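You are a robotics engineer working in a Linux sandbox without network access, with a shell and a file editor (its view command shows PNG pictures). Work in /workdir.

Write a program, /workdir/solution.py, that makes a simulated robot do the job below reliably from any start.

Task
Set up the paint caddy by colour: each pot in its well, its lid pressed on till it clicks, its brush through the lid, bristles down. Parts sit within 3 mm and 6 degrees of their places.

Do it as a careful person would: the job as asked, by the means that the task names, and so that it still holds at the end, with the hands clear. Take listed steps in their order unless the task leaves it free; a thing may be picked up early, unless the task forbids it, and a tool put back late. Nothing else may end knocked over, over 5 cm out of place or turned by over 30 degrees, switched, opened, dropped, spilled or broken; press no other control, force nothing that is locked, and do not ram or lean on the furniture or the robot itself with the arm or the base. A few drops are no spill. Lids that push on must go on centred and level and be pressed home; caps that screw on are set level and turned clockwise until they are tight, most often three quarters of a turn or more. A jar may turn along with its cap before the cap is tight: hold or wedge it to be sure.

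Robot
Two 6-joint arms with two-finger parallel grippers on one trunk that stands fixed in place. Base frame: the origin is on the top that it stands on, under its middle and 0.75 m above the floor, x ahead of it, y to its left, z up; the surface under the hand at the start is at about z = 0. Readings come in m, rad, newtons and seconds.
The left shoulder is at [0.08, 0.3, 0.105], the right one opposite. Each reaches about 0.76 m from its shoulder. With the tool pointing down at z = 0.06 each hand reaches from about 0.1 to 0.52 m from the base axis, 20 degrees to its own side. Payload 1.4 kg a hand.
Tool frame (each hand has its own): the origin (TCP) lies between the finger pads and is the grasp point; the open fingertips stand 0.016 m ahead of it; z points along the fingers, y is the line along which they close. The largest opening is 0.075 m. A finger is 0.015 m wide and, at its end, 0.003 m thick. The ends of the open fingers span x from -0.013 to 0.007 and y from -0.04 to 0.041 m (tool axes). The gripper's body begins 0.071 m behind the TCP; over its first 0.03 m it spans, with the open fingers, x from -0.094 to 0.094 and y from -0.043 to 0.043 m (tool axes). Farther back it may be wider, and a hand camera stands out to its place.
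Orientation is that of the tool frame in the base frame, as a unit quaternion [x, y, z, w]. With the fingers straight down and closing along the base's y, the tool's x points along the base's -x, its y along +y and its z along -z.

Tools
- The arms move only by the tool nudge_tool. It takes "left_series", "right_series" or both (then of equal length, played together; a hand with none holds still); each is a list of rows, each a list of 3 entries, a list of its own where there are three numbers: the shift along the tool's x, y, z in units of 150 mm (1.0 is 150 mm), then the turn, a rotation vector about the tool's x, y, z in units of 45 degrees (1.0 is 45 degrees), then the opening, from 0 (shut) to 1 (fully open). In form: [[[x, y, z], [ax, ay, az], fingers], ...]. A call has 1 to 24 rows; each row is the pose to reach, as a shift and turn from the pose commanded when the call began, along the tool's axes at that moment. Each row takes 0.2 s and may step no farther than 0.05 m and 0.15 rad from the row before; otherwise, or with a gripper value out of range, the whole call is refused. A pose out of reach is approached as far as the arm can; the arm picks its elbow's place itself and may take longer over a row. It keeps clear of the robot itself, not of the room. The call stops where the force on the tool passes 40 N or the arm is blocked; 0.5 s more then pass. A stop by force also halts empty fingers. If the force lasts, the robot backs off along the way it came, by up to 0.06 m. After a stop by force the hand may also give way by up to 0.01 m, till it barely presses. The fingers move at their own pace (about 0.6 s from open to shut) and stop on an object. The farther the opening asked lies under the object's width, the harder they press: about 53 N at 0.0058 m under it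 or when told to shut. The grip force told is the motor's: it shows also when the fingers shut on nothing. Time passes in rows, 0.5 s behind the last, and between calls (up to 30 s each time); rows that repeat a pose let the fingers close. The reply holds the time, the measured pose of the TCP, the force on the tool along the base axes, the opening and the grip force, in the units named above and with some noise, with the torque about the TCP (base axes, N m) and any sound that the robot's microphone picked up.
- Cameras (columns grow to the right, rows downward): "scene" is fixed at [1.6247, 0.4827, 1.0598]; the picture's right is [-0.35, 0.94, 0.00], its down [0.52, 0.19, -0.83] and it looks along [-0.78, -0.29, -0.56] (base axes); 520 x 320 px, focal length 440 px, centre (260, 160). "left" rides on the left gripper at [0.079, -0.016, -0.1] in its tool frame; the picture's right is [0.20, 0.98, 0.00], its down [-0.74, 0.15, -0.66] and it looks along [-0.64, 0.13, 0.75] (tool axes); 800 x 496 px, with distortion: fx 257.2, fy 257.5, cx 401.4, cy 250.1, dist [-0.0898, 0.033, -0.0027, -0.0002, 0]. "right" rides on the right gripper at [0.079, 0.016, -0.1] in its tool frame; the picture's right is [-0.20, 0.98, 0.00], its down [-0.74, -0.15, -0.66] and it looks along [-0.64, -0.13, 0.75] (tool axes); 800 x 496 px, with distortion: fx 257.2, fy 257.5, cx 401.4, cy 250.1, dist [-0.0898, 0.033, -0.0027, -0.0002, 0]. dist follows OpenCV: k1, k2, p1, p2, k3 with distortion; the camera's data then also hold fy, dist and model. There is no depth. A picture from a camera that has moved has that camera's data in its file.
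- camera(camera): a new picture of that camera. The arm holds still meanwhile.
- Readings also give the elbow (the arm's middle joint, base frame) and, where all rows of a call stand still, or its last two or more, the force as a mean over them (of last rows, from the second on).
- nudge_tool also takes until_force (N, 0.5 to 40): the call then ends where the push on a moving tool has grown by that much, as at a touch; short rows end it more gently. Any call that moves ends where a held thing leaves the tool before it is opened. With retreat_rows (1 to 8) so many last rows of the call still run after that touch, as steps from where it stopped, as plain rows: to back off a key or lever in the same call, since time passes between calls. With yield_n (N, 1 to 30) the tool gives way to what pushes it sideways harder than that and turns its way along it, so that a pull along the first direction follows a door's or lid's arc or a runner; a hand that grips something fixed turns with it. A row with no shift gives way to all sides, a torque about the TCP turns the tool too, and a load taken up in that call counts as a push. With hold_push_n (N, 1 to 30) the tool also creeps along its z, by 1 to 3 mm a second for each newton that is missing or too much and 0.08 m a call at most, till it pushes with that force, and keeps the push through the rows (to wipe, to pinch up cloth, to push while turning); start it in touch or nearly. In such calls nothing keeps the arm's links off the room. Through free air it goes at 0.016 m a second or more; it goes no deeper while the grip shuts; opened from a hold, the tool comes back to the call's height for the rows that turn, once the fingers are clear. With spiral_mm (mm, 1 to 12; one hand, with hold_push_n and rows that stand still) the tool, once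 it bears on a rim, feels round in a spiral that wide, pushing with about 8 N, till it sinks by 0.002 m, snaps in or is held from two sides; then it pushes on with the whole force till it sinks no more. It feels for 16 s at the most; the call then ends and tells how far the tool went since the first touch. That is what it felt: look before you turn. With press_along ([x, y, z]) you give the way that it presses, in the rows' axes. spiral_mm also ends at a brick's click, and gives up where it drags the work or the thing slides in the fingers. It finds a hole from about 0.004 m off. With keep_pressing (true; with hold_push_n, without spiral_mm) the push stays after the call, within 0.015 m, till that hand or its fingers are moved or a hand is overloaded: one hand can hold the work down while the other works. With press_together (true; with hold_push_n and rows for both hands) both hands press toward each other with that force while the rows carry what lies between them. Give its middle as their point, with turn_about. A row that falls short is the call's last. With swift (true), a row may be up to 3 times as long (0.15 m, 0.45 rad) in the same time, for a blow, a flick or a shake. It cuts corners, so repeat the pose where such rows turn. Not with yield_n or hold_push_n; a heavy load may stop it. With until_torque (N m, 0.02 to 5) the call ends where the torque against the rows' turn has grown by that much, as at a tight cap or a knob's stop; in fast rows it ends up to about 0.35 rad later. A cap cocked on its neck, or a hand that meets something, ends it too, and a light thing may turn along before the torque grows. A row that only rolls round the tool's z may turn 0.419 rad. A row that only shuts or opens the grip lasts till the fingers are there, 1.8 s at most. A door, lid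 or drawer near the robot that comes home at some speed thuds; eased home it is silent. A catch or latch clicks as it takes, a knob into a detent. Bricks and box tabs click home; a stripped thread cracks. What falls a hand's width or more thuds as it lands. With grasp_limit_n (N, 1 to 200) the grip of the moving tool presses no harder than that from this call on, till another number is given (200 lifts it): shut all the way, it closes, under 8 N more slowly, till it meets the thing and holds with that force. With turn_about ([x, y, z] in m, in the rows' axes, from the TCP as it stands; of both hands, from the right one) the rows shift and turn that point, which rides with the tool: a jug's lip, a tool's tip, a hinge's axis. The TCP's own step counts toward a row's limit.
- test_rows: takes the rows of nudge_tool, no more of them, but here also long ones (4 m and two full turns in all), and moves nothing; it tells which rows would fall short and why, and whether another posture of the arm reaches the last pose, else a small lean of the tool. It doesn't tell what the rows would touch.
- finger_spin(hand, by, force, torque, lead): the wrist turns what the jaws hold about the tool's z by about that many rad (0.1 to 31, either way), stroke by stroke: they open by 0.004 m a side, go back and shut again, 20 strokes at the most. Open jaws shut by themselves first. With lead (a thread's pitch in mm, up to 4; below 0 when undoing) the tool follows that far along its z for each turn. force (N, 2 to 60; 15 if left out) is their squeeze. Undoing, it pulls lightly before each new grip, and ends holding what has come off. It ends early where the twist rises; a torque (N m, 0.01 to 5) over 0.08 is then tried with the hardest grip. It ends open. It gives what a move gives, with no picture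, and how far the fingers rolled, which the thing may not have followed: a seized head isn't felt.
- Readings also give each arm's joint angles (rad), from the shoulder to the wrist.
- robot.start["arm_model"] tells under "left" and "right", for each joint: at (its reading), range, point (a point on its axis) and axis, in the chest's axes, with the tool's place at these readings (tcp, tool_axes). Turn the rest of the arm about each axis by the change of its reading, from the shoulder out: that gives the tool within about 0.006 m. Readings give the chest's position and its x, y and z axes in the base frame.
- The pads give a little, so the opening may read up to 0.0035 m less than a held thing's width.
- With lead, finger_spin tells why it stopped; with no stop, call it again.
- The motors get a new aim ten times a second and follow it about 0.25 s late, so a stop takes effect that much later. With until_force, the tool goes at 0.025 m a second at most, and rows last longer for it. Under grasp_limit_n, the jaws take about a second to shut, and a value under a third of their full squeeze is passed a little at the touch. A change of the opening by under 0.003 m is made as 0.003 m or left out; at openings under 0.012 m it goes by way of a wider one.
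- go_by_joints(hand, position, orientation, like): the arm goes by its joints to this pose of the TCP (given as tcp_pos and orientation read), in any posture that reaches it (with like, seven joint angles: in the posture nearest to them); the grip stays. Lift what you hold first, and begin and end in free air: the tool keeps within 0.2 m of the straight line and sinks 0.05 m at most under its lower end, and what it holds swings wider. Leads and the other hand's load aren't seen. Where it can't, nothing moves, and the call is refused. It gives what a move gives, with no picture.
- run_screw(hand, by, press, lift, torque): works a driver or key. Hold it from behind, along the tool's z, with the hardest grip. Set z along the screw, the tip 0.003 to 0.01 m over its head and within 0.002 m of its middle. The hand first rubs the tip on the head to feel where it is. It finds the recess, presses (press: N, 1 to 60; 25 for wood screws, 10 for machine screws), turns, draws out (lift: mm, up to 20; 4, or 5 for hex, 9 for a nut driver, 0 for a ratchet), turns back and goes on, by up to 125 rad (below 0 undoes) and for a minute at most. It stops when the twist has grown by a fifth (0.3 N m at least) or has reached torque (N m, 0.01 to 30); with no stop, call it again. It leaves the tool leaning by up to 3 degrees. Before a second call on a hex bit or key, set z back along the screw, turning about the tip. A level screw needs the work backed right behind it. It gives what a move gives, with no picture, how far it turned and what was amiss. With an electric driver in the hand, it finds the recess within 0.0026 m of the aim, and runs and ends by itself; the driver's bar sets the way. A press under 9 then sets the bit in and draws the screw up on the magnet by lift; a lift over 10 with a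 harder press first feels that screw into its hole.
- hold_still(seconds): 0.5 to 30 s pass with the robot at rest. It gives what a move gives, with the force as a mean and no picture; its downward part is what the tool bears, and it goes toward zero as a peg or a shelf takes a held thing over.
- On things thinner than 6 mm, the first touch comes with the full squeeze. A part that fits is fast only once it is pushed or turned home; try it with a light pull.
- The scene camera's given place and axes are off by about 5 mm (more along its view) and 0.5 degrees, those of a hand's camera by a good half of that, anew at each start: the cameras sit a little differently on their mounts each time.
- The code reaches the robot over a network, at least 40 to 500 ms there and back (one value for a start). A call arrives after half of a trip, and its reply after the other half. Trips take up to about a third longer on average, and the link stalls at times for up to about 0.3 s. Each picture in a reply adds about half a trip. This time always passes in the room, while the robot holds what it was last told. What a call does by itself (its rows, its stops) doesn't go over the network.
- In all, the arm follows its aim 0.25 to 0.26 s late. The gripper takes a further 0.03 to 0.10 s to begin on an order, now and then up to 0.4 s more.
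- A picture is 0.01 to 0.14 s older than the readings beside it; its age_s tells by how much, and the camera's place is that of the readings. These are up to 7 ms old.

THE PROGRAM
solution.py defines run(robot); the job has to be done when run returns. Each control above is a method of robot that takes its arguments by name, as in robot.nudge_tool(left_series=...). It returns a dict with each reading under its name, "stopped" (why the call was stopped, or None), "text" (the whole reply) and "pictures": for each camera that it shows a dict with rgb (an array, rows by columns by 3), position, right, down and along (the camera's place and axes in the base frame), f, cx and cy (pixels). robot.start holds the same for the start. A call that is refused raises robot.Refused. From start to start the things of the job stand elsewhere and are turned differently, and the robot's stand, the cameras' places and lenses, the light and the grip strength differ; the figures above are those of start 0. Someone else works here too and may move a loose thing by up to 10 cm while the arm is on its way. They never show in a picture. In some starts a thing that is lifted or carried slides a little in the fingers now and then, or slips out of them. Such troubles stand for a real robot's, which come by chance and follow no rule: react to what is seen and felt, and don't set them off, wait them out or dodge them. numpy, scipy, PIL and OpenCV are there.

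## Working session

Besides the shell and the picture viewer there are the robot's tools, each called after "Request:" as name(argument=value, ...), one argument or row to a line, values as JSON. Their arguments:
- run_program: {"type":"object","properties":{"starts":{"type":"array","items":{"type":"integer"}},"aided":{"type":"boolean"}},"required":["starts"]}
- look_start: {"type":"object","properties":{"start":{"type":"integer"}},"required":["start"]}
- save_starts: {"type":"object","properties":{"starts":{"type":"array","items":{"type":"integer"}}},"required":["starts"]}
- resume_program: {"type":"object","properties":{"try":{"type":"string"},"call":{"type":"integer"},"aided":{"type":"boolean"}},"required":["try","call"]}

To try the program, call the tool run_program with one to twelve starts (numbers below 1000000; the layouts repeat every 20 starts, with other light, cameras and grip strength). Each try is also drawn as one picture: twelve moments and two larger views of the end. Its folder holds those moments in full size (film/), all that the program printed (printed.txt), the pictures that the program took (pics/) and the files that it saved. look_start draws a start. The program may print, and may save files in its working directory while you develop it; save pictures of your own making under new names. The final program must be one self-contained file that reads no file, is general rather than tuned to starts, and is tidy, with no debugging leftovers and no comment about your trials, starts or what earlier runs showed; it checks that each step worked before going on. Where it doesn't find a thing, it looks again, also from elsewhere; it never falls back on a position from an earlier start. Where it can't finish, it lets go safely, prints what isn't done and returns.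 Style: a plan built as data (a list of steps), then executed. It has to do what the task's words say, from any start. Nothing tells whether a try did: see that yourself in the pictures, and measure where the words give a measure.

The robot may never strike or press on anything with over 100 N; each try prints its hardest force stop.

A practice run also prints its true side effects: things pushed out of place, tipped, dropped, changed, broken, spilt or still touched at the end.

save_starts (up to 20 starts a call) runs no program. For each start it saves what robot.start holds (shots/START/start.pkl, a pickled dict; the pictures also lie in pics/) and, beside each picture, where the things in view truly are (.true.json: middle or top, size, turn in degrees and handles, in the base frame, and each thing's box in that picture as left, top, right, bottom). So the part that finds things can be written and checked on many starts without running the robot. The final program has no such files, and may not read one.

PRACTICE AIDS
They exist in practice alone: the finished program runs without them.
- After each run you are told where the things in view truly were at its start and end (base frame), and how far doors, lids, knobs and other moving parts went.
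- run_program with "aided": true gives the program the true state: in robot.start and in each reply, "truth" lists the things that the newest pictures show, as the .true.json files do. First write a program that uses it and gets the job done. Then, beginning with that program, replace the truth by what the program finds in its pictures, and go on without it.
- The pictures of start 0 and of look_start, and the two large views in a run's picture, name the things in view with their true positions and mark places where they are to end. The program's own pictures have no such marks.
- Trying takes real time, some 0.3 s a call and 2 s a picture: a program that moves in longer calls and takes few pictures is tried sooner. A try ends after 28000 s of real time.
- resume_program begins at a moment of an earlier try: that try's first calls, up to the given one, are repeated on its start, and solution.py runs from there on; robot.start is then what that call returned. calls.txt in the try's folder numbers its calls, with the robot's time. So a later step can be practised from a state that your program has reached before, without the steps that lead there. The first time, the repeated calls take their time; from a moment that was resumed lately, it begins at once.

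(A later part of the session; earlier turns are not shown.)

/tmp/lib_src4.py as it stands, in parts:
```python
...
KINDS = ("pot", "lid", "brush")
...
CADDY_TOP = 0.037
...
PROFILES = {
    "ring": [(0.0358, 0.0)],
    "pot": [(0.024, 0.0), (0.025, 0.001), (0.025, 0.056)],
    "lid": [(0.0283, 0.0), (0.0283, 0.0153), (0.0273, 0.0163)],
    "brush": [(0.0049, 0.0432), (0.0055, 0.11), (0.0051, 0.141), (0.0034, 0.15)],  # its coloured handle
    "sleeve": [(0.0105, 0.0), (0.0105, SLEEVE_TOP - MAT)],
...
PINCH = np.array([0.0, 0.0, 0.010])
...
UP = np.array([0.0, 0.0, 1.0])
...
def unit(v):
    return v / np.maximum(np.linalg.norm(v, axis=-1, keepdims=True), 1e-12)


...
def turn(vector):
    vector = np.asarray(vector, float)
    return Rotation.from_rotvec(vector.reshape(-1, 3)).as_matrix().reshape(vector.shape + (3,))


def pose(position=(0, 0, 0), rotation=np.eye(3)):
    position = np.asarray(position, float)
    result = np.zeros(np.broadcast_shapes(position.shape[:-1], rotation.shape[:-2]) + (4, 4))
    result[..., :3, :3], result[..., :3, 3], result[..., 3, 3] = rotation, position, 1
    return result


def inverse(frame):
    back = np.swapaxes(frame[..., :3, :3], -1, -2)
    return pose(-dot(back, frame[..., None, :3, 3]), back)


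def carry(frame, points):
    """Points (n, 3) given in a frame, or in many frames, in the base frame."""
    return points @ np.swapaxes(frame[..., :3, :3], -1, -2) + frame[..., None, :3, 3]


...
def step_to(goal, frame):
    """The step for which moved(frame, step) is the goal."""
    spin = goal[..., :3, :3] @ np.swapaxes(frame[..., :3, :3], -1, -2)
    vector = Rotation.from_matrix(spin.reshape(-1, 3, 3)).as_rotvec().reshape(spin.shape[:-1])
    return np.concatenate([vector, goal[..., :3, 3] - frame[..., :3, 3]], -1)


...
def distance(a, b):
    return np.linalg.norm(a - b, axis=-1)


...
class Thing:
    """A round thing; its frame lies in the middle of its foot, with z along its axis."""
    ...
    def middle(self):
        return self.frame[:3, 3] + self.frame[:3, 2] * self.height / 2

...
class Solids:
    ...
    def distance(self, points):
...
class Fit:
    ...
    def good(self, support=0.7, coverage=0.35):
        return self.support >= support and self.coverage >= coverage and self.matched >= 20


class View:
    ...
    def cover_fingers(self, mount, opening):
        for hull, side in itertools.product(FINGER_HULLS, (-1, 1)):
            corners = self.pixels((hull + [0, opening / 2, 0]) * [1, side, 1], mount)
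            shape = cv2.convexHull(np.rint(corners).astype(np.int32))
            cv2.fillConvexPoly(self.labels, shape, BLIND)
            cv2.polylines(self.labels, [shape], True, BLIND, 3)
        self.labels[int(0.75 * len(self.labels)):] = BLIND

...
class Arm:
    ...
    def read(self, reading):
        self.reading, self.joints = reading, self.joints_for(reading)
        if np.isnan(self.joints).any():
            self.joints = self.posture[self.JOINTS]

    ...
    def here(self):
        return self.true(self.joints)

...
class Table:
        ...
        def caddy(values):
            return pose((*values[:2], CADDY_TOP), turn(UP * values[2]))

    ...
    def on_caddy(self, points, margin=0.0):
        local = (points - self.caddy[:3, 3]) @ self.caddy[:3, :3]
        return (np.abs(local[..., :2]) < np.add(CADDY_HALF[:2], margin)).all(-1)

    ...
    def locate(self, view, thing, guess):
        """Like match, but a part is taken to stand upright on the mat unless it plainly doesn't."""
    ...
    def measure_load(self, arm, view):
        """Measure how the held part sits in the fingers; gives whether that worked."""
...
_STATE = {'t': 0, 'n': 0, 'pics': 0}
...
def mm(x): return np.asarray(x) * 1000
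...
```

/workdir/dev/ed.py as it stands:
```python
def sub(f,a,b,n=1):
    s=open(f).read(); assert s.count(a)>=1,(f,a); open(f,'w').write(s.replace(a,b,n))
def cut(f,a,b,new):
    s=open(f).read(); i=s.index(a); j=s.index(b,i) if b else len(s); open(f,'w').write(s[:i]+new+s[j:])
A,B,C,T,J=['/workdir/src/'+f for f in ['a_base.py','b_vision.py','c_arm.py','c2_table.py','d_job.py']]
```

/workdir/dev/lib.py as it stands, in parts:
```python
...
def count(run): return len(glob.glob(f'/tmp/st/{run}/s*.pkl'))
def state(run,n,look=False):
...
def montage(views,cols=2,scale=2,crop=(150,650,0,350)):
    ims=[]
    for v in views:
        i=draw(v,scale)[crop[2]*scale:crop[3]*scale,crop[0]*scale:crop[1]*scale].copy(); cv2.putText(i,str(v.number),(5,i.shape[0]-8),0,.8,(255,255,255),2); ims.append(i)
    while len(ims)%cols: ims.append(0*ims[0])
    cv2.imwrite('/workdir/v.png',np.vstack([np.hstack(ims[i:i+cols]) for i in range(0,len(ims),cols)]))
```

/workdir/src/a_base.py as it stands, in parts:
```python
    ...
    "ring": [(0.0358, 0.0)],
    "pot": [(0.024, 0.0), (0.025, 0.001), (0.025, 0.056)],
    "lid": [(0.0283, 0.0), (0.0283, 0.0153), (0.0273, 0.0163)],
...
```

View /workdir/v.png

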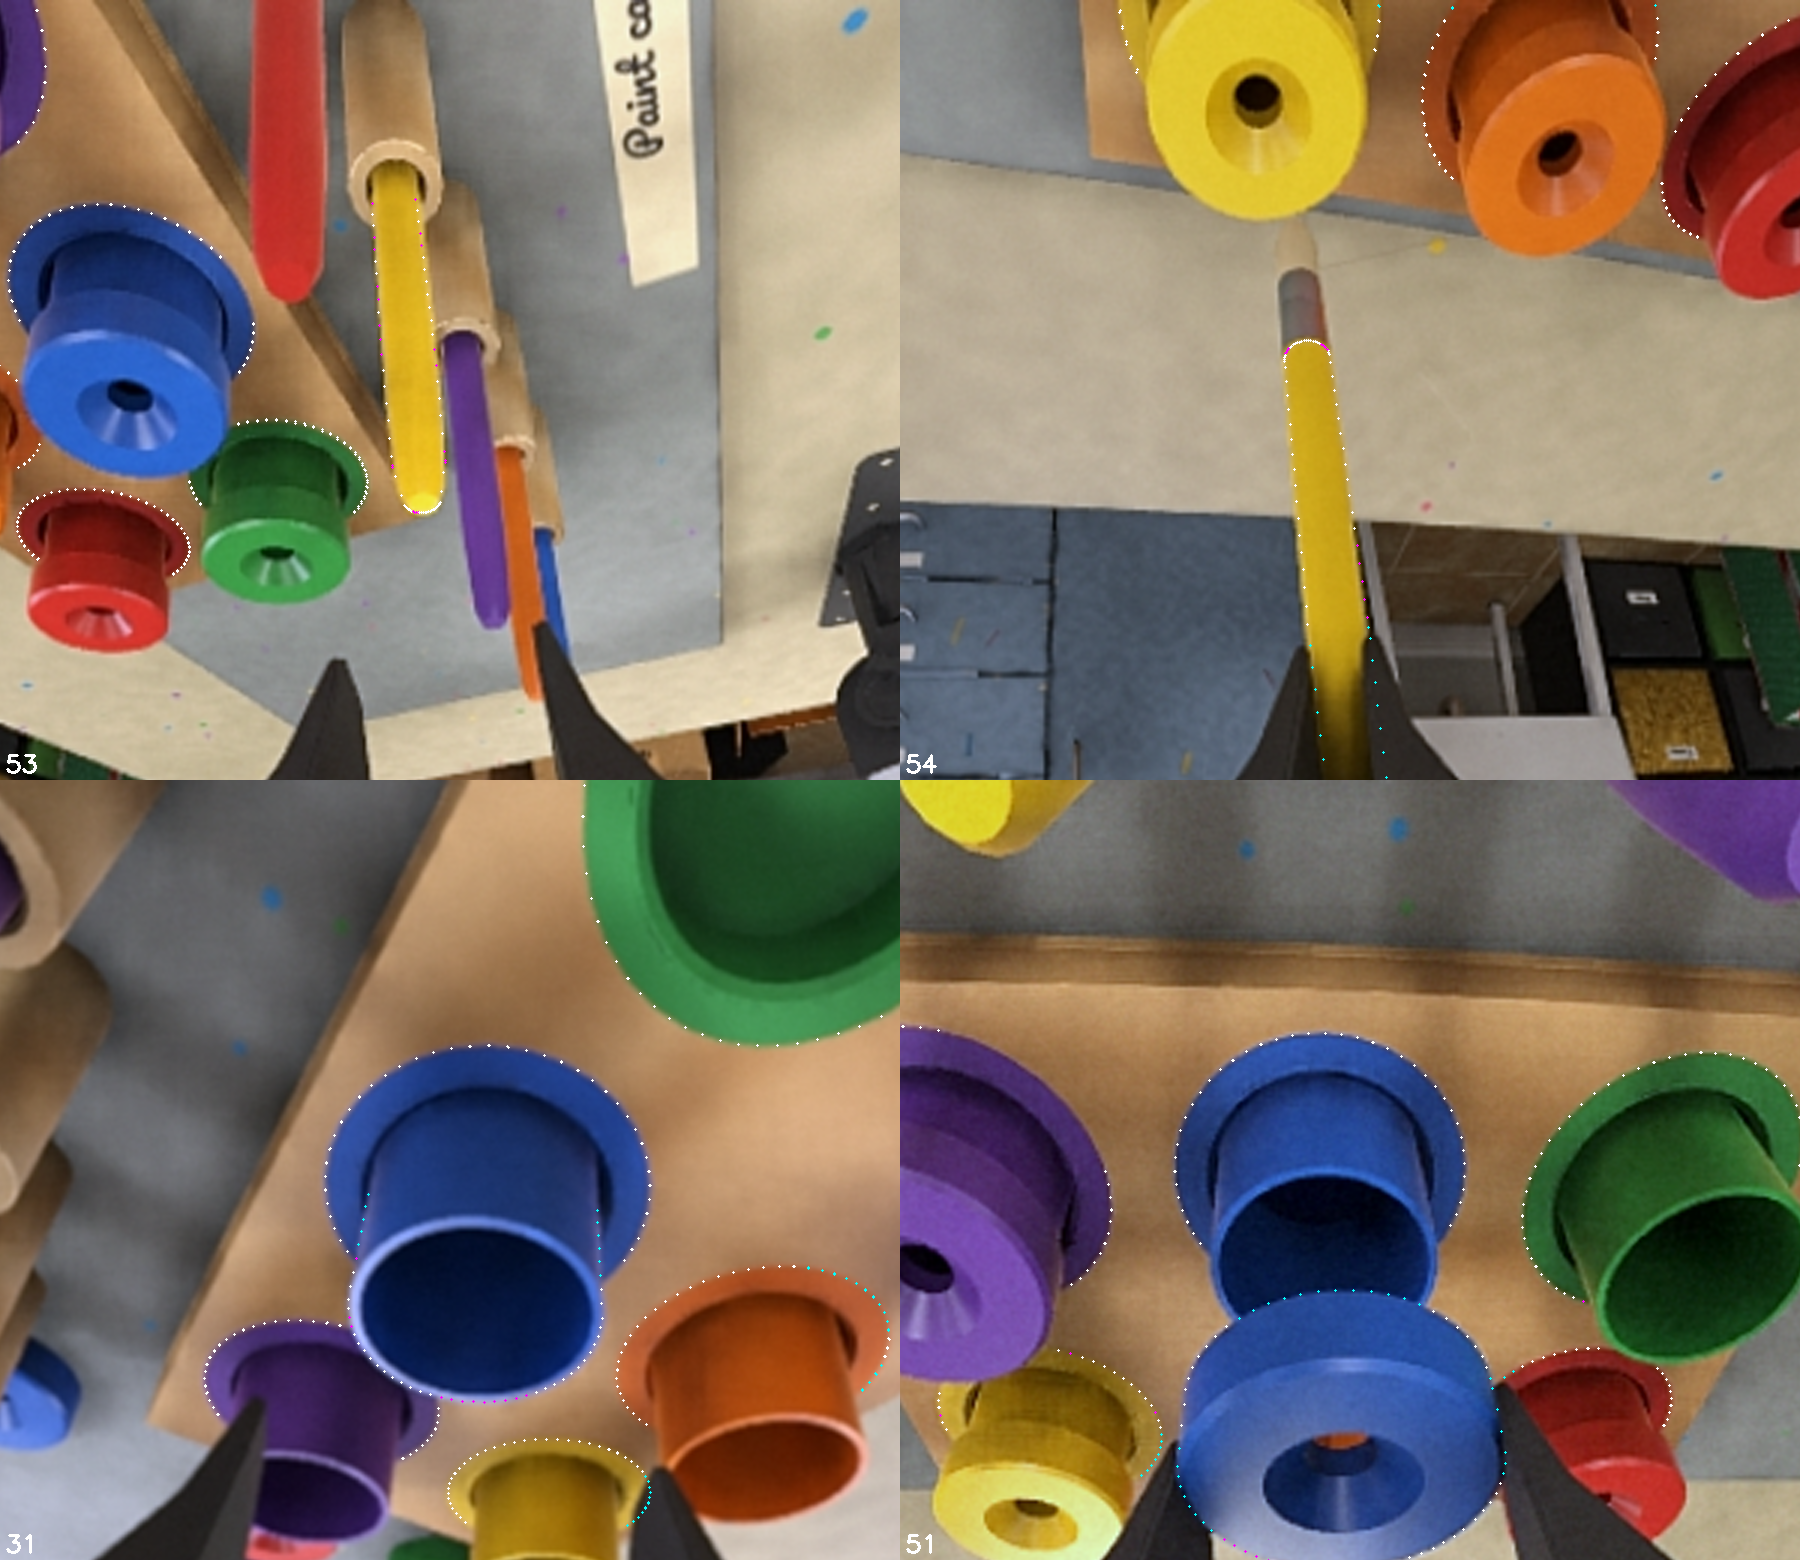

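```bash
cd /workdir; cat > dev/t_err.py <<'E'
exec(open('/workdir/dev/lib.py').read())
def to_true(T):
    yc=round((T.caddy[1,3]-.025)/.05)*.05+.025; xc=.39 if T.caddy[0,3]>.32 else .26
    R=np.eye(3) if T.caddy[0,0]>0 else turn(UP*np.pi)
    return pose((xc,yc,CADDY_TOP),R)@inverse(T.caddy)
def err(T,t,frame,arm):
    M=to_true(T); mid=carry(M,Thing(t.kind,frame=frame).middle[None])[0]
    c=[x for x in _STATE['truth'] or [] if t.kind in x['name']]
    if not c: return None
    e=min((mid-x['centre'] for x in c),key=np.linalg.norm)
    al=unit(-arm.here[:3,0]*(1,1,0))
    return mm([e@al,e@np.cross(UP,al),e[2]]) if np.linalg.norm(e)<.012 else None
def bench(runs,kinds=KINDS,show=False):
  R={}
  for run in runs:
   for n in range(11,count(run)+1):
    job,arm,eye,last,tr=pickle.load(open(f'/tmp/st/{run}/s{n:03d}.pkl','rb')); T=job.table
    if not job.surveyed: continue
    near=[t for t in T.parts.values() if t.kind in kinds and t.frame is not None and not t.carried and distance(t.middle[:2],arm.here[:2,3])<.04 and not any(o.kind!=t.kind and o.frame is not None and o.middle[2]>t.middle[2] and distance(o.middle[:2],t.middle[:2])<.01 for o in T.parts.values())]
    if not (arm.held.kind in kinds if arm.held else near): continue
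    job,arm,v=state(run,n,True); T=job.table
    def add(k,e,s):
        if e is not None:
            R.setdefault(k,[]).append(np.r_[e,100*s])
            if show: print(run,n,k,e,'%.2f'%s)
    if arm.held: add('held '+arm.held.kind,err(T,arm.held,arm.here@arm.in_hand,arm),0)
    else:
        for t in near:
            t=T.parts[t.kind,t.colour]; f,fit=T.locate(v,t,t.frame)
            if fit.good(.6): add(('seated ' if T.on_caddy(t.middle) else 'loose ')+t.kind,err(T,t,f,arm),fit.support)
  for k,a in sorted(R.items()): a=np.array(a); print('  ',k,len(a),'mean',a.mean(0),'sd',a.std(0))
if __name__=='__main__' and len(sys.argv)>1: bench([a for a in sys.argv[1:] if '_' in a],show='show' in sys.argv)
E
cat > /tmp/t4.py <<'E'
exec(open('/workdir/dev/t_err.py').read())
bench(['9_0','9_3'])
for top in ([(0.025,0.0553),(0.0243,0.056)],[(0.025,0.0548),(0.0238,0.056)],[(0.025,0.0542),(0.0234,0.056)]):
    PROFILES['pot']=[(0.024,0),(0.025,0.001)]+top; print(top); bench(['9_0','9_3'],['pot'])
E
python3 /tmp/t4.py
```

```text
   held brush 14 mean [ 0.4 -1.1 -1.6  0. ] sd [0.9 1.1 0.9 0. ]
   held lid 11 mean [ 0.3 -0.1 -0.3  0. ] sd [0.7 0.6 0.4 0. ]
   held pot 13 mean [ 1.8  0.5 -1.2  0. ] sd [0.5 0.6 0.5 0. ]
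   loose brush 12 mean [ 0.9 -0.7 -0.5 94.2] sd [0.7 0.5 0.2 8.7]
   loose lid 9 mean [-0.4  0.5  0.5 98.4] sd [0.7 1.1 0.8 1.8]
   loose pot 14 mean [ 1.   0.8 -1.4 92.5] sd [0.8 0.8 1.5 6.1]
   seated brush 18 mean [ 0.5 -0.3 -0.1 98.7] sd [1.2 0.6 0.  3.8]
   seated lid 8 mean [ 0.3 -0.1 -0.1 99.1] sd [0.6 0.4 0.1 1.6]
   seated pot 12 mean [-0.2  0.3 -0.5 81.4] sd [0.6 0.8 0.2 8. ]
[(0.025, 0.0553), (0.0243, 0.056)]
   held pot 13 mean [ 1.6  0.5 -0.8  0. ] sd [0.5 0.5 0.5 0. ]
   loose pot 14 mean [ 0.7  0.8 -0.7 93. ] sd [0.8 0.8 1.5 5.4]
   seated pot 12 mean [ 0.1  0.4 -0.3 84.7] sd [0.6 0.7 0.2 7.8]
[(0.025, 0.0548), (0.0238, 0.056)]
   held pot 13 mean [ 1.4  0.5 -0.6  0. ] sd [0.5 0.5 0.5 0. ]
   loose pot 14 mean [ 0.5  0.8 -0.2 93. ] sd [0.8 0.8 1.5 5.7]
   seated pot 12 mean [ 0.3  0.4 -0.2 83.5] sd [0.6 0.7 0.2 7.9]
[(0.025, 0.0542), (0.0234, 0.056)]
   held pot 13 mean [ 1.2  0.4 -0.4  0. ] sd [0.4 0.5 0.5 0. ]
   loose pot 14 mean [-0.1  0.8  0.7 92.4] sd [1.6 0.8 2.5 6.4]
   seated pot 11 mean [ 0.6  0.5 -0.2 84. ] sd [0.7 0.8 0.2 6. ]
```

```bash
cd /workdir; python3 - <<'E'
exec(open('/workdir/dev/ed.py').read())
sub(A,'(0.025, 0.001), (0.025, 0.056)]','(0.025, 0.001), (0.025, 0.0548), (0.0238, 0.056)]')
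E
cat > /tmp/t5.py <<'E'
exec(open('/workdir/dev/t_err.py').read())
vs=[]
for run,n in [('9_0',54),('9_0',57),('9_0',60),('9_0',63),('9_3',59),('9_3',64),('9_3',73),('9_3',76)]:
    job,arm,v=state(run,n); v.cover_fingers(arm.mount,arm.opening+.002); T=job.table; base=arm.in_hand.copy(); out=[]
    for a,z in ((0,0),(.07,0),(-.07,0),(.2,0),(0,.004),(0,-.004)):
        arm.in_hand=pose(PINCH)@pose(base[:3,2]*z,turn([0,a,0]))@pose(-PINCH)@base; v.drawn=[]
        with quiet(): ok=T.measure_load(arm,v)
        s=step_to(pose(-PINCH)@arm.in_hand@inverse(base)@pose(PINCH),np.eye(4)); out.append('%s%4.0f %4.1f %4.1f'%(' ' if ok else '!',*mm(s[[1,3,5]])))
    print(run,n,arm.held.colour,'|'.join(out)); vs.append(v)
montage(vs,4,2,(300,520,40,400))
E
python3 /tmp/t5.py
```

```text
9_0 54 yellow    -5 -0.5  0.0|   21 -2.2  1.7|  -31  1.3 -1.7|   64 -5.2  4.6|   -6 -0.4 -0.0|   -9 -0.2 -0.2
9_0 57 orange    20  1.1 -1.6|   50 -0.7 -0.1|  -12  3.1 -3.4|  -16  3.4 -3.7|   27  0.7 -1.3|    3  1.8 -0.3
9_0 60 red    10 -0.1 -0.6|   39 -1.9  0.9|  -17  1.6 -2.0|   83 -4.6  3.2|   16 -0.5 -0.3|    4  0.3 -0.9
9_0 63 purple    13  0.6 -1.6|   35 -1.0 -0.2|   -8  2.1 -3.1|   80 -4.1  2.8|   15  0.4 -1.5|   10  0.8 -1.8
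9_3 59 yellow     5 -0.3 -0.2|   33 -2.1  1.4|  -20  1.3 -1.8| -111  8.2 -8.8|    7 -0.5 -0.1|   -0  0.0 -0.5
9_3 64 yellow    26  0.7 -0.0|   59 -0.9  1.5|    1  2.3 -1.4|   82 -2.7  3.7|   32  0.4 -0.1|  -19  2.4  7.4
9_3 73 purple     6  0.5  0.6|   28 -1.0  2.2|  -15  2.1 -0.9|   62 -3.4  4.8|    7  0.5  0.7|    4  0.7  0.5
9_3 76 purple    21  1.0  0.1|   44 -0.6  1.7|   -3  2.6 -1.5|  147 -7.4  8.3|   23  0.8  0.2|   18  1.2 -0.0
```

View /workdir/v.png

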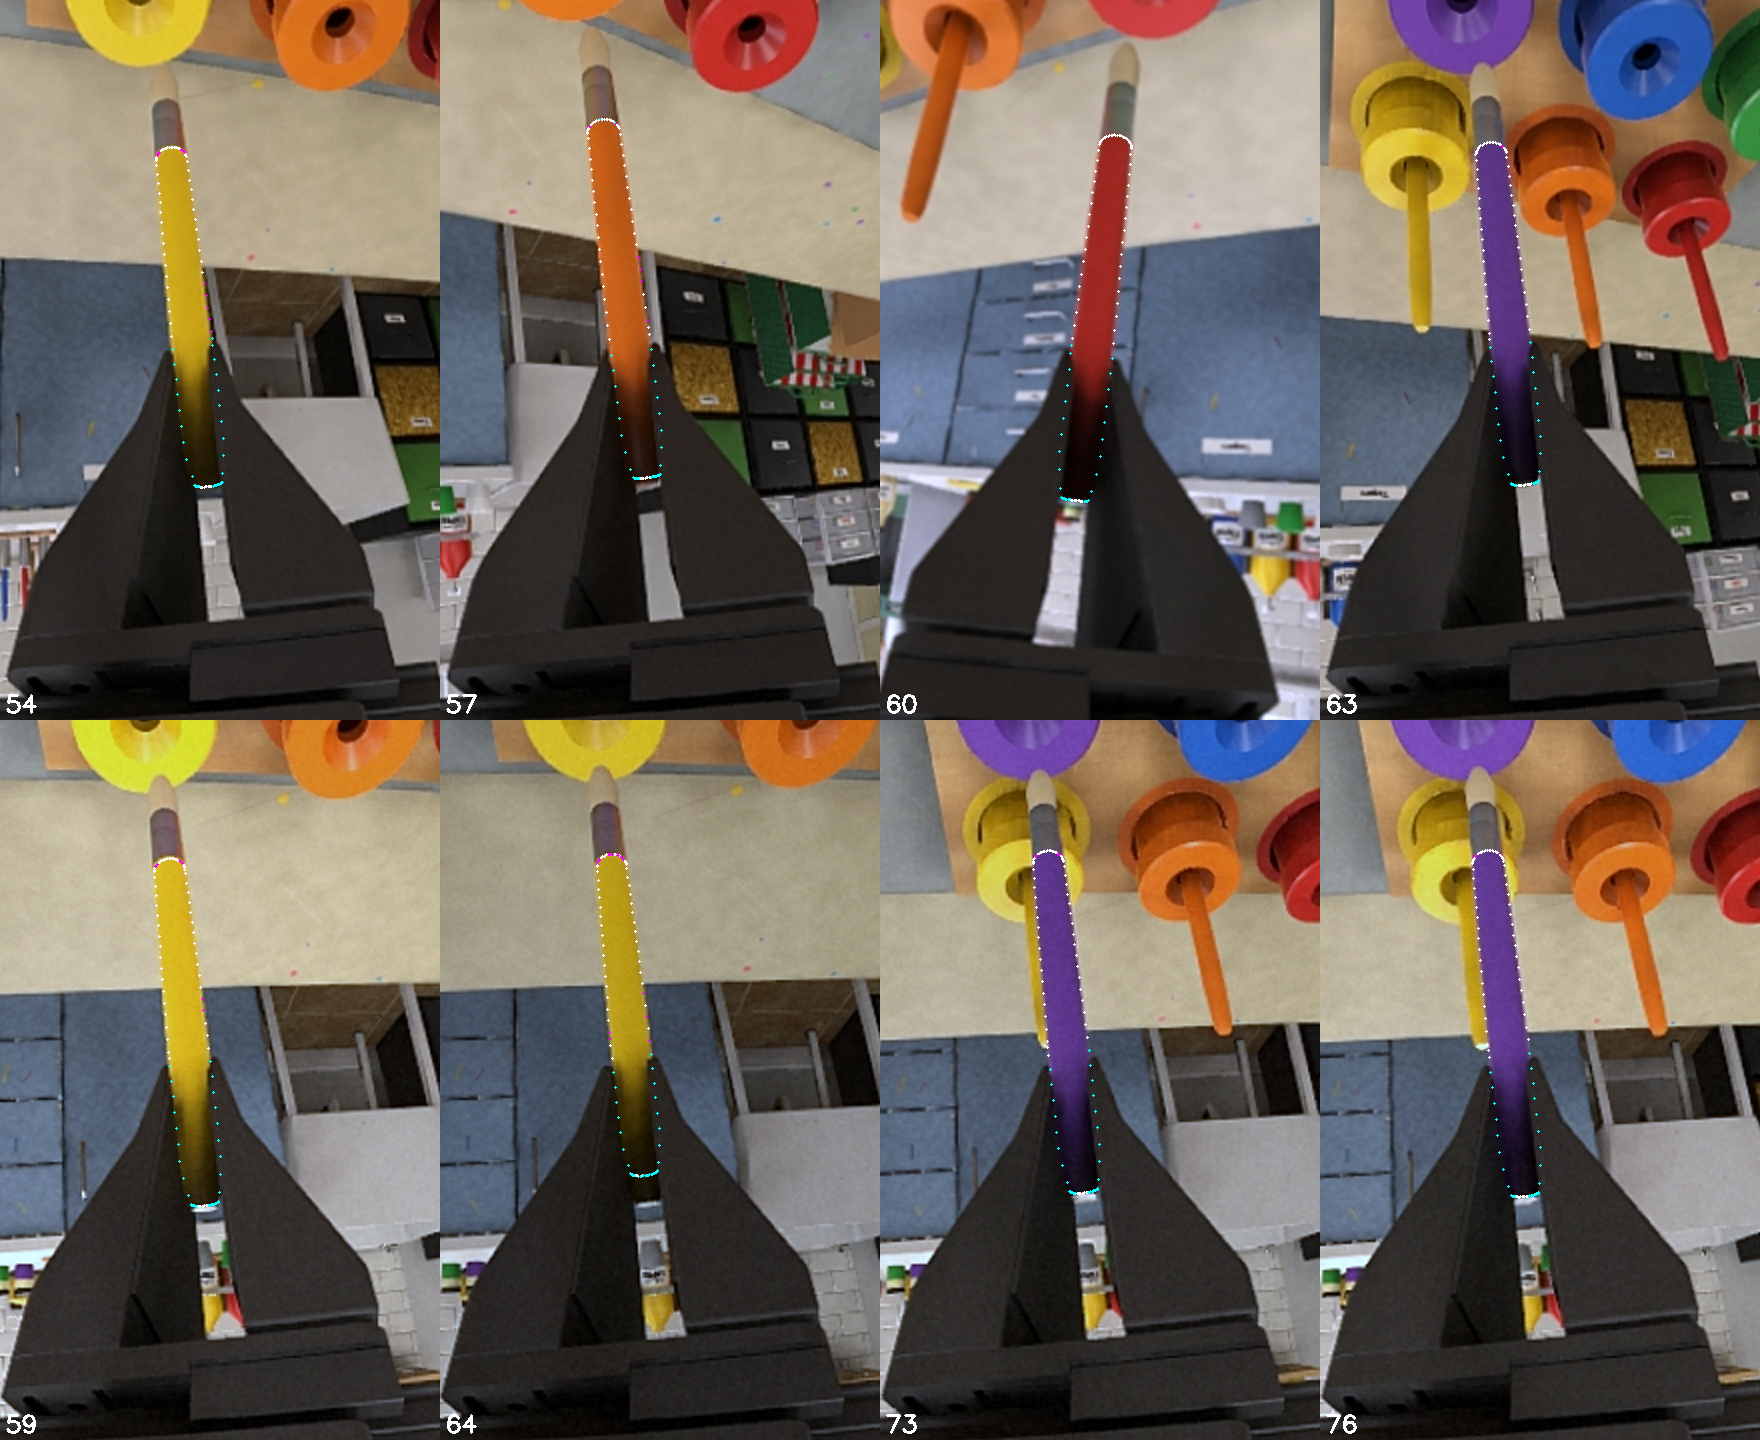

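```bash
cd /workdir; wc -l src/*.py dev/*.py; cat src/a_base.py
```

```text
   271 src/a_base.py
   190 src/b_vision.py
   208 src/c2_table.py
   289 src/c_arm.py
   420 src/d_job.py
    13 dev/build.py
    19 dev/cal1.py
    55 dev/cal2.py
    26 dev/cal3.py
     5 dev/ed.py
    72 dev/geo.py
    47 dev/kin.py
    27 dev/lag.py
    21 dev/lib.py
   128 dev/mock.py
    17 dev/mount.py
    31 dev/mount2.py
    41 dev/replay.py
    79 dev/shim.py
    12 dev/show.py
    23 dev/stiff.py
     9 dev/t_arm.py
    32 dev/t_err.py
    20 dev/t_fit.py
    31 dev/t_plan.py
    33 dev/t_shape.py
    26 dev/t_vis.py
    11 dev/v.py
    14 dev/x_lid.py
  2170 total
"""Set up a paint caddy by colour: each pot in its well, its lid pressed on, its brush through the lid.

The hand cameras guide everything. The caddy's six rings serve as a target that calibrates the
arms, the parts are measured by fitting their outlines, and each part is measured again in the
fingers before it goes in. Lengths are in metres, poses are 4 x 4 matrices in the base frame.
"""
import itertools
from contextlib import suppress

import cv2
import numpy as np
from scipy.linalg import block_diag
from scipy.optimize import least_squares
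from scipy.sparse.csgraph import dijkstra
from scipy.spatial.transform import Rotation

KINDS = ("pot", "lid", "brush")
COLOURS = ("red", "orange", "yellow", "green", "blue", "purple")
PLAIN, BLIND = 6, 7  # pixel labels besides the colours

# The kit. Profiles are (radius, height) from the foot up.
MAT = 0.009
CADDY_TOP = 0.037
CADDY_HALF = (0.088, 0.133, 0.0185)
WELL_PITCH = 0.088
WELLS = WELL_PITCH * np.array([(i - 0.5, j - 1, 0) for i in range(2) for j in range(3)])
SLEEVE_TOP = 0.069
PROFILES = {
    "ring": [(0.0358, 0.0)],
    "pot": [(0.024, 0.0), (0.025, 0.001), (0.025, 0.0548), (0.0238, 0.056)],
    "lid": [(0.0283, 0.0), (0.0283, 0.0153), (0.0273, 0.0163)],
    "brush": [(0.0049, 0.0432), (0.0055, 0.11), (0.0051, 0.141), (0.0034, 0.15)],  # its coloured handle
    "sleeve": [(0.0105, 0.0), (0.0105, SLEEVE_TOP - MAT)],
}
SEAT = {"pot": 0.017, "lid": 0.0607, "brush": 0.021}  # height of a part's foot when it is home
MOUTH = {"pot": CADDY_TOP, "lid": 0.073, "brush": 0.077}  # height of what it goes into
HOVER = {"pot": 0.105, "lid": 0.118, "brush": 0.118}  # height of its foot on the way there
GRIP_HEIGHT = {"pot": 0.037, "lid": 0.0115, "brush": 0.122}
GRIP_OPENING = {"pot": 0.070, "lid": 0.075, "brush": 0.034}
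BEST_TILT = {"pot": 15, "lid": 15, "brush": 28}
STRIDE = {"pot": 0.006, "lid": 0.004, "brush": 0.008}  # of the steps by which it is lowered into its place
JAMMED = {"pot": 0.009, "lid": 0.0065, "brush": 0.012}  # stopped so far above its place, it rests on an edge
ASIDE = np.array([(0, 0, 0), (0, 0, 0), (18, 0, 0), (-9, 16, 0), (-9, -16, 0), (-22, 0, 0), (11, 19, 0),
                  (11, -19, 0)]) / 10000  # where to try then
PRESS = (15, 20, 25, 29, 32, 35)  # newtons on a lid, till it clicks
LIFT = 0.075
TOUCH = 4.5  # newtons that tell a touch from the friction of the joints
SIGHT = 0.45  # how far a hand camera sees well
WORK_AREA = ((0.06, 0.62), (-0.66, 0.66))

# The hand, in the tool frame.
FULL_OPENING = 0.075
PINCH = np.array([0.0, 0.0, 0.010])
FINGER_EDGES = np.array([[(7, 1.6, 15.5), (7, 6.2, -10.3)], [(7, 6.2, -10.3), (7, 22.4, -47)],
                         [(-4.5, 0, 16), (-31.8, 0, -18)]]) / 1000
FINGER_HULLS = [np.array(hull) / 1000 for hull in (
    [(7, 0, 16), (7, 2, 16), (-5, 0, 17), (7, 6.5, -10), (7, 0, -10), (-27, 0, -11)],
    [(7, 0, -10), (7, 6.5, -10), (-27, 0, -11), (7, 24, -51), (7, 24, -68), (7, 0, -68), (-50, 0, -45)])]
FINGER_BALLS = np.array([
    (2, 2, 12, 4.5), (-2, 2, 5, 7), (-6, 2, -5, 10), (1, 4, -15, 6), (-16, 3, -16, 10), (-2, 7, -27, 9),
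    (-24, 6, -28, 11), (-3, 11, -40, 11), (-22, 10, -40, 12), (-42, 8, -44, 11), (-4, 12, -55, 12),
    (-25, 12, -57, 13), (-48, 12, -57, 13), (-70, 12, -60, 12), (-85, 12, -63, 9)]) / 1000
BODY_BALLS = np.array([(x, y, -85, 20) for x in (-75, -45, -12) for y in (-30, 0, 30)]
                      + [(-45, 0, z, 34) for z in (-115, -150, -185)]) / 1000

# Spreads of a turn and a shift.
LOOSE = np.repeat([0.1, 0.05], 3)
SLACK = np.repeat([0.004, 0.001], 3)
FREE = np.repeat([0.15, 0.01], 3)
STANDING = np.array([0.002, 0.002, 0.002, 0.01, 0.01, 0.0015])
SEATED = {"pot": np.array([0.002, 0.002, 0.002, 0.001, 0.001, 0.0005]),
          "lid": np.array([0.002, 0.002, 0.002, 0.001, 0.001, 0.0005]),
          "brush": np.array([0.06, 0.06, 0.002, 0.002, 0.002, 0.0005])}
PINCHED = {"pot": np.array([0.01, 0.1, 0.01, 0.003, 0.001, 0.003]),
           "lid": np.array([0.01, 0.1, 0.01, 0.003, 0.001, 0.003]),
           "brush": np.array([0.015, 0.03, 0.015, 0.002, 0.001, 0.003])}
SWELL = 0.3  # pixels by which an outline may seem too wide or too narrow

UP = np.array([0.0, 0.0, 1.0])


class Trouble(Exception):
    """A step did not go as meant."""


# ---------------------------------------------------------------- geometry

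def unit(v):
    return v / np.maximum(np.linalg.norm(v, axis=-1, keepdims=True), 1e-12)


def dot(a, b):
    return (a * b).sum(-1)


def turn(vector):
    vector = np.asarray(vector, float)
    return Rotation.from_rotvec(vector.reshape(-1, 3)).as_matrix().reshape(vector.shape + (3,))


def pose(position=(0, 0, 0), rotation=np.eye(3)):
    position = np.asarray(position, float)
    result = np.zeros(np.broadcast_shapes(position.shape[:-1], rotation.shape[:-2]) + (4, 4))
    result[..., :3, :3], result[..., :3, 3], result[..., 3, 3] = rotation, position, 1
    return result


def inverse(frame):
    back = np.swapaxes(frame[..., :3, :3], -1, -2)
    return pose(-dot(back, frame[..., None, :3, 3]), back)


def carry(frame, points):
    """Points (n, 3) given in a frame, or in many frames, in the base frame."""
    return points @ np.swapaxes(frame[..., :3, :3], -1, -2) + frame[..., None, :3, 3]


def moved(frame, step):
    """The frame turned by step[:3] about its origin and shifted by step[3:]."""
    return pose(frame[..., :3, 3] + step[..., 3:], turn(step[..., :3]) @ frame[..., :3, :3])


def step_to(goal, frame):
    """The step for which moved(frame, step) is the goal."""
    spin = goal[..., :3, :3] @ np.swapaxes(frame[..., :3, :3], -1, -2)
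    vector = Rotation.from_matrix(spin.reshape(-1, 3, 3)).as_rotvec().reshape(spin.shape[:-1])
    return np.concatenate([vector, goal[..., :3, 3] - frame[..., :3, 3]], -1)


def raised(frame, height):
    return pose(np.multiply.outer(height, UP)) @ frame


def standing(foot, axis=UP):
    """The pose of a round thing from its foot and axis."""
    axis = np.asarray(axis, float)
    about = unit(np.cross(UP, axis) + [1e-9, 0, 0])
    return pose(foot, turn(about * np.arccos(np.clip(axis[..., 2:], -1, 1))))


def pointing(yaw, tilt):
    """The tool pointing down, its fingers tilted away from its camera toward the heading yaw."""
    return turn(np.multiply.outer(yaw, UP)) @ turn(np.multiply.outer(tilt, [0, -1, 0])) @ np.diag([-1.0, 1, -1])


def backed(tool, distance):
    """The tool drawn back as straight up as it can go without moving across its fingers."""
    across = tool[..., :3, 1]
    return pose(unit(UP - across * across[..., 2:]) * np.asarray(distance)[..., None]) @ tool


def grip_on(kind, yaw, tilt):
    """The tool's pose in the frame of a part that it grips."""
    return pose(UP * GRIP_HEIGHT[kind], pointing(yaw, tilt)) @ pose(-PINCH)


def spots(cell, height):
    """A grid over the work area."""
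    return np.stack(np.meshgrid(*(np.arange(*span, cell) for span in WORK_AREA), [height], indexing="ij"), -1)[:, :, 0]


def distance(a, b):
    return np.linalg.norm(a - b, axis=-1)


def lean(frame):
    return np.degrees(np.arccos(np.clip(frame[..., 2, 2], -1, 1)))


def size(kind):
    """Radius and height."""
    return np.max(PROFILES[kind], axis=0)


POLE = (pose((0, 0, 0.5)), (0.05, 0.05, 0.5), True)  # the robot's trunk


class Thing:
    """A round thing; its frame lies in the middle of its foot, with z along its axis."""

    def __init__(self, kind, colour=None, frame=None):
        self.kind, self.colour, self.frame = kind, colour, frame
        self.radius, self.height = size(kind)
        self.carried, self.clicked, self.last_seen = False, False, None

    def __str__(self):
        return f"{self.colour} {self.kind}"

    @property
    def middle(self):
        return self.frame[:3, 3] + self.frame[:3, 2] * self.height / 2

    def solid(self):
        return pose(self.middle, self.frame[:3, :3]), (self.radius, self.radius, self.height / 2), True

    def balls(self):
        """Balls (x, y, z, radius) that fill its outside, in its own frame."""
        small = min(self.radius, 0.006)
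        angles = np.linspace(0, 2 * np.pi, 12 if self.radius > small else 1, endpoint=False)
        heights = np.linspace(small, self.height - small, int(self.height / 0.014) + 1)
        ring = self.radius - small
        return np.array([(ring * np.cos(a), ring * np.sin(a), z, small) for a in angles for z in heights])


class Solids:
    """Cylinders and boxes, each given as (frame, half sizes, whether it is round)."""

    def __init__(self, solids):
        self.into = inverse(np.array([s[0] for s in solids]))
        self.half = np.array([s[1] for s in solids], float)[:, None]
        self.round = np.array([s[2] for s in solids])[:, None]

    def distance(self, points):
        local = carry(self.into, points.reshape(-1, 3))
        over = np.abs(local) - self.half
        x = np.where(self.round, np.hypot(local[..., 0], local[..., 1]) - self.half[..., 0], over[..., 0])
        y, z = np.where(self.round, -1.0, over[..., 1]), over[..., 2]
        outside = np.sqrt(np.maximum(x, 0) ** 2 + np.maximum(y, 0) ** 2 + np.maximum(z, 0) ** 2)
        inside = np.minimum(np.maximum(np.maximum(x, y), z), 0)
        return (outside + inside).min(0).reshape(points.shape[:-1])

    def hide(self, eye, points):
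        """Which of the points lie behind a solid as seen from the eye."""
        start = carry(self.into, eye[None])
        ray = carry(self.into, points) - start + 1e-12
        half = self.half + [0.002, 0.002, 0.0]
        ends = np.stack([(-half - start) / ray, (half - start) / ray])
        enter, leave = ends.min(0).max(-1), ends.max(0).min(-1)
        a, b = dot(ray[..., :2], ray[..., :2]), dot(ray[..., :2], start[..., :2])
        square = b * b - a * (dot(start[..., :2], start[..., :2]) - half[..., 0] ** 2)
        root = np.sqrt(np.maximum(square, 0))
        enter = np.where(self.round, np.maximum(enter, (-b - root) / a), enter)
        leave = np.where(self.round, np.minimum(leave, (-b + root) / a), leave)
        return ((enter < leave) & (leave > 0) & (enter < 0.985)).any(0)


def outline(kind, frames, eye, count):
    """The outline of a round thing at each of the frames as seen from the eye.

    Gives points, their outward directions across the view, and which of them are on the outline.
    """
    profile = np.array(PROFILES[kind])
    along = np.diff(profile, axis=0)
    faces = np.vstack([(0, -1), unit(np.c_[along[:, 1], -along[:, 0]]), (0, 1)])
    seen_from = carry(inverse(frames), eye[None])
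    angles = np.linspace(0, 2 * np.pi, count, endpoint=False)
    radial = np.c_[np.cos(angles), np.sin(angles), np.zeros(count)]
    points, normals, valid = [], [], []
    for i, (radius, height) in enumerate(profile):
        circle = radial * radius + UP * height
        sight = seen_from - circle
        below, above = (dot(sight, radial * face[0] + UP * face[1]) > 0 for face in faces[i:i + 2])
        normal = unit(np.cross(np.cross(UP, radial), sight))
        inner = profile[:, 1].mean() * UP - circle
        points.append(np.broadcast_to(circle, sight.shape))
        normals.append(-normal * np.sign(dot(normal, inner))[..., None])
        valid.append(below != above)
    for start, run, face in zip(profile, along, faces[1:]):
        share = (np.arange(int(run[1] * count * 4)) + 0.5) / max(int(run[1] * count * 4), 1)
        cosine = (start[0] - face[1] * (seen_from[..., 2] - start[1]) / face[0]) / np.hypot(
            seen_from[..., 0], seen_from[..., 1])
        for side in (-1, 1):
            angle = np.arctan2(seen_from[..., 1], seen_from[..., 0]) + side * np.arccos(np.clip(cosine, -1, 1))
            out = np.stack([np.cos(angle), np.sin(angle), 0 * angle], -1)
            line = out * (start[0] + share * run[0])[:, None] + UP * (start[1] + share * run[1])[:, None]
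            points.append(line)
            normals.append(np.broadcast_to(out * face[0] + UP * face[1], line.shape))
            valid.append(np.broadcast_to(np.abs(cosine) < 1, line.shape[:-1]))
    points, normals, valid = (np.concatenate(part, 1) for part in (points, normals, valid))
    return carry(frames, points), normals @ np.swapaxes(frames[:, :3, :3], 1, 2), valid
```

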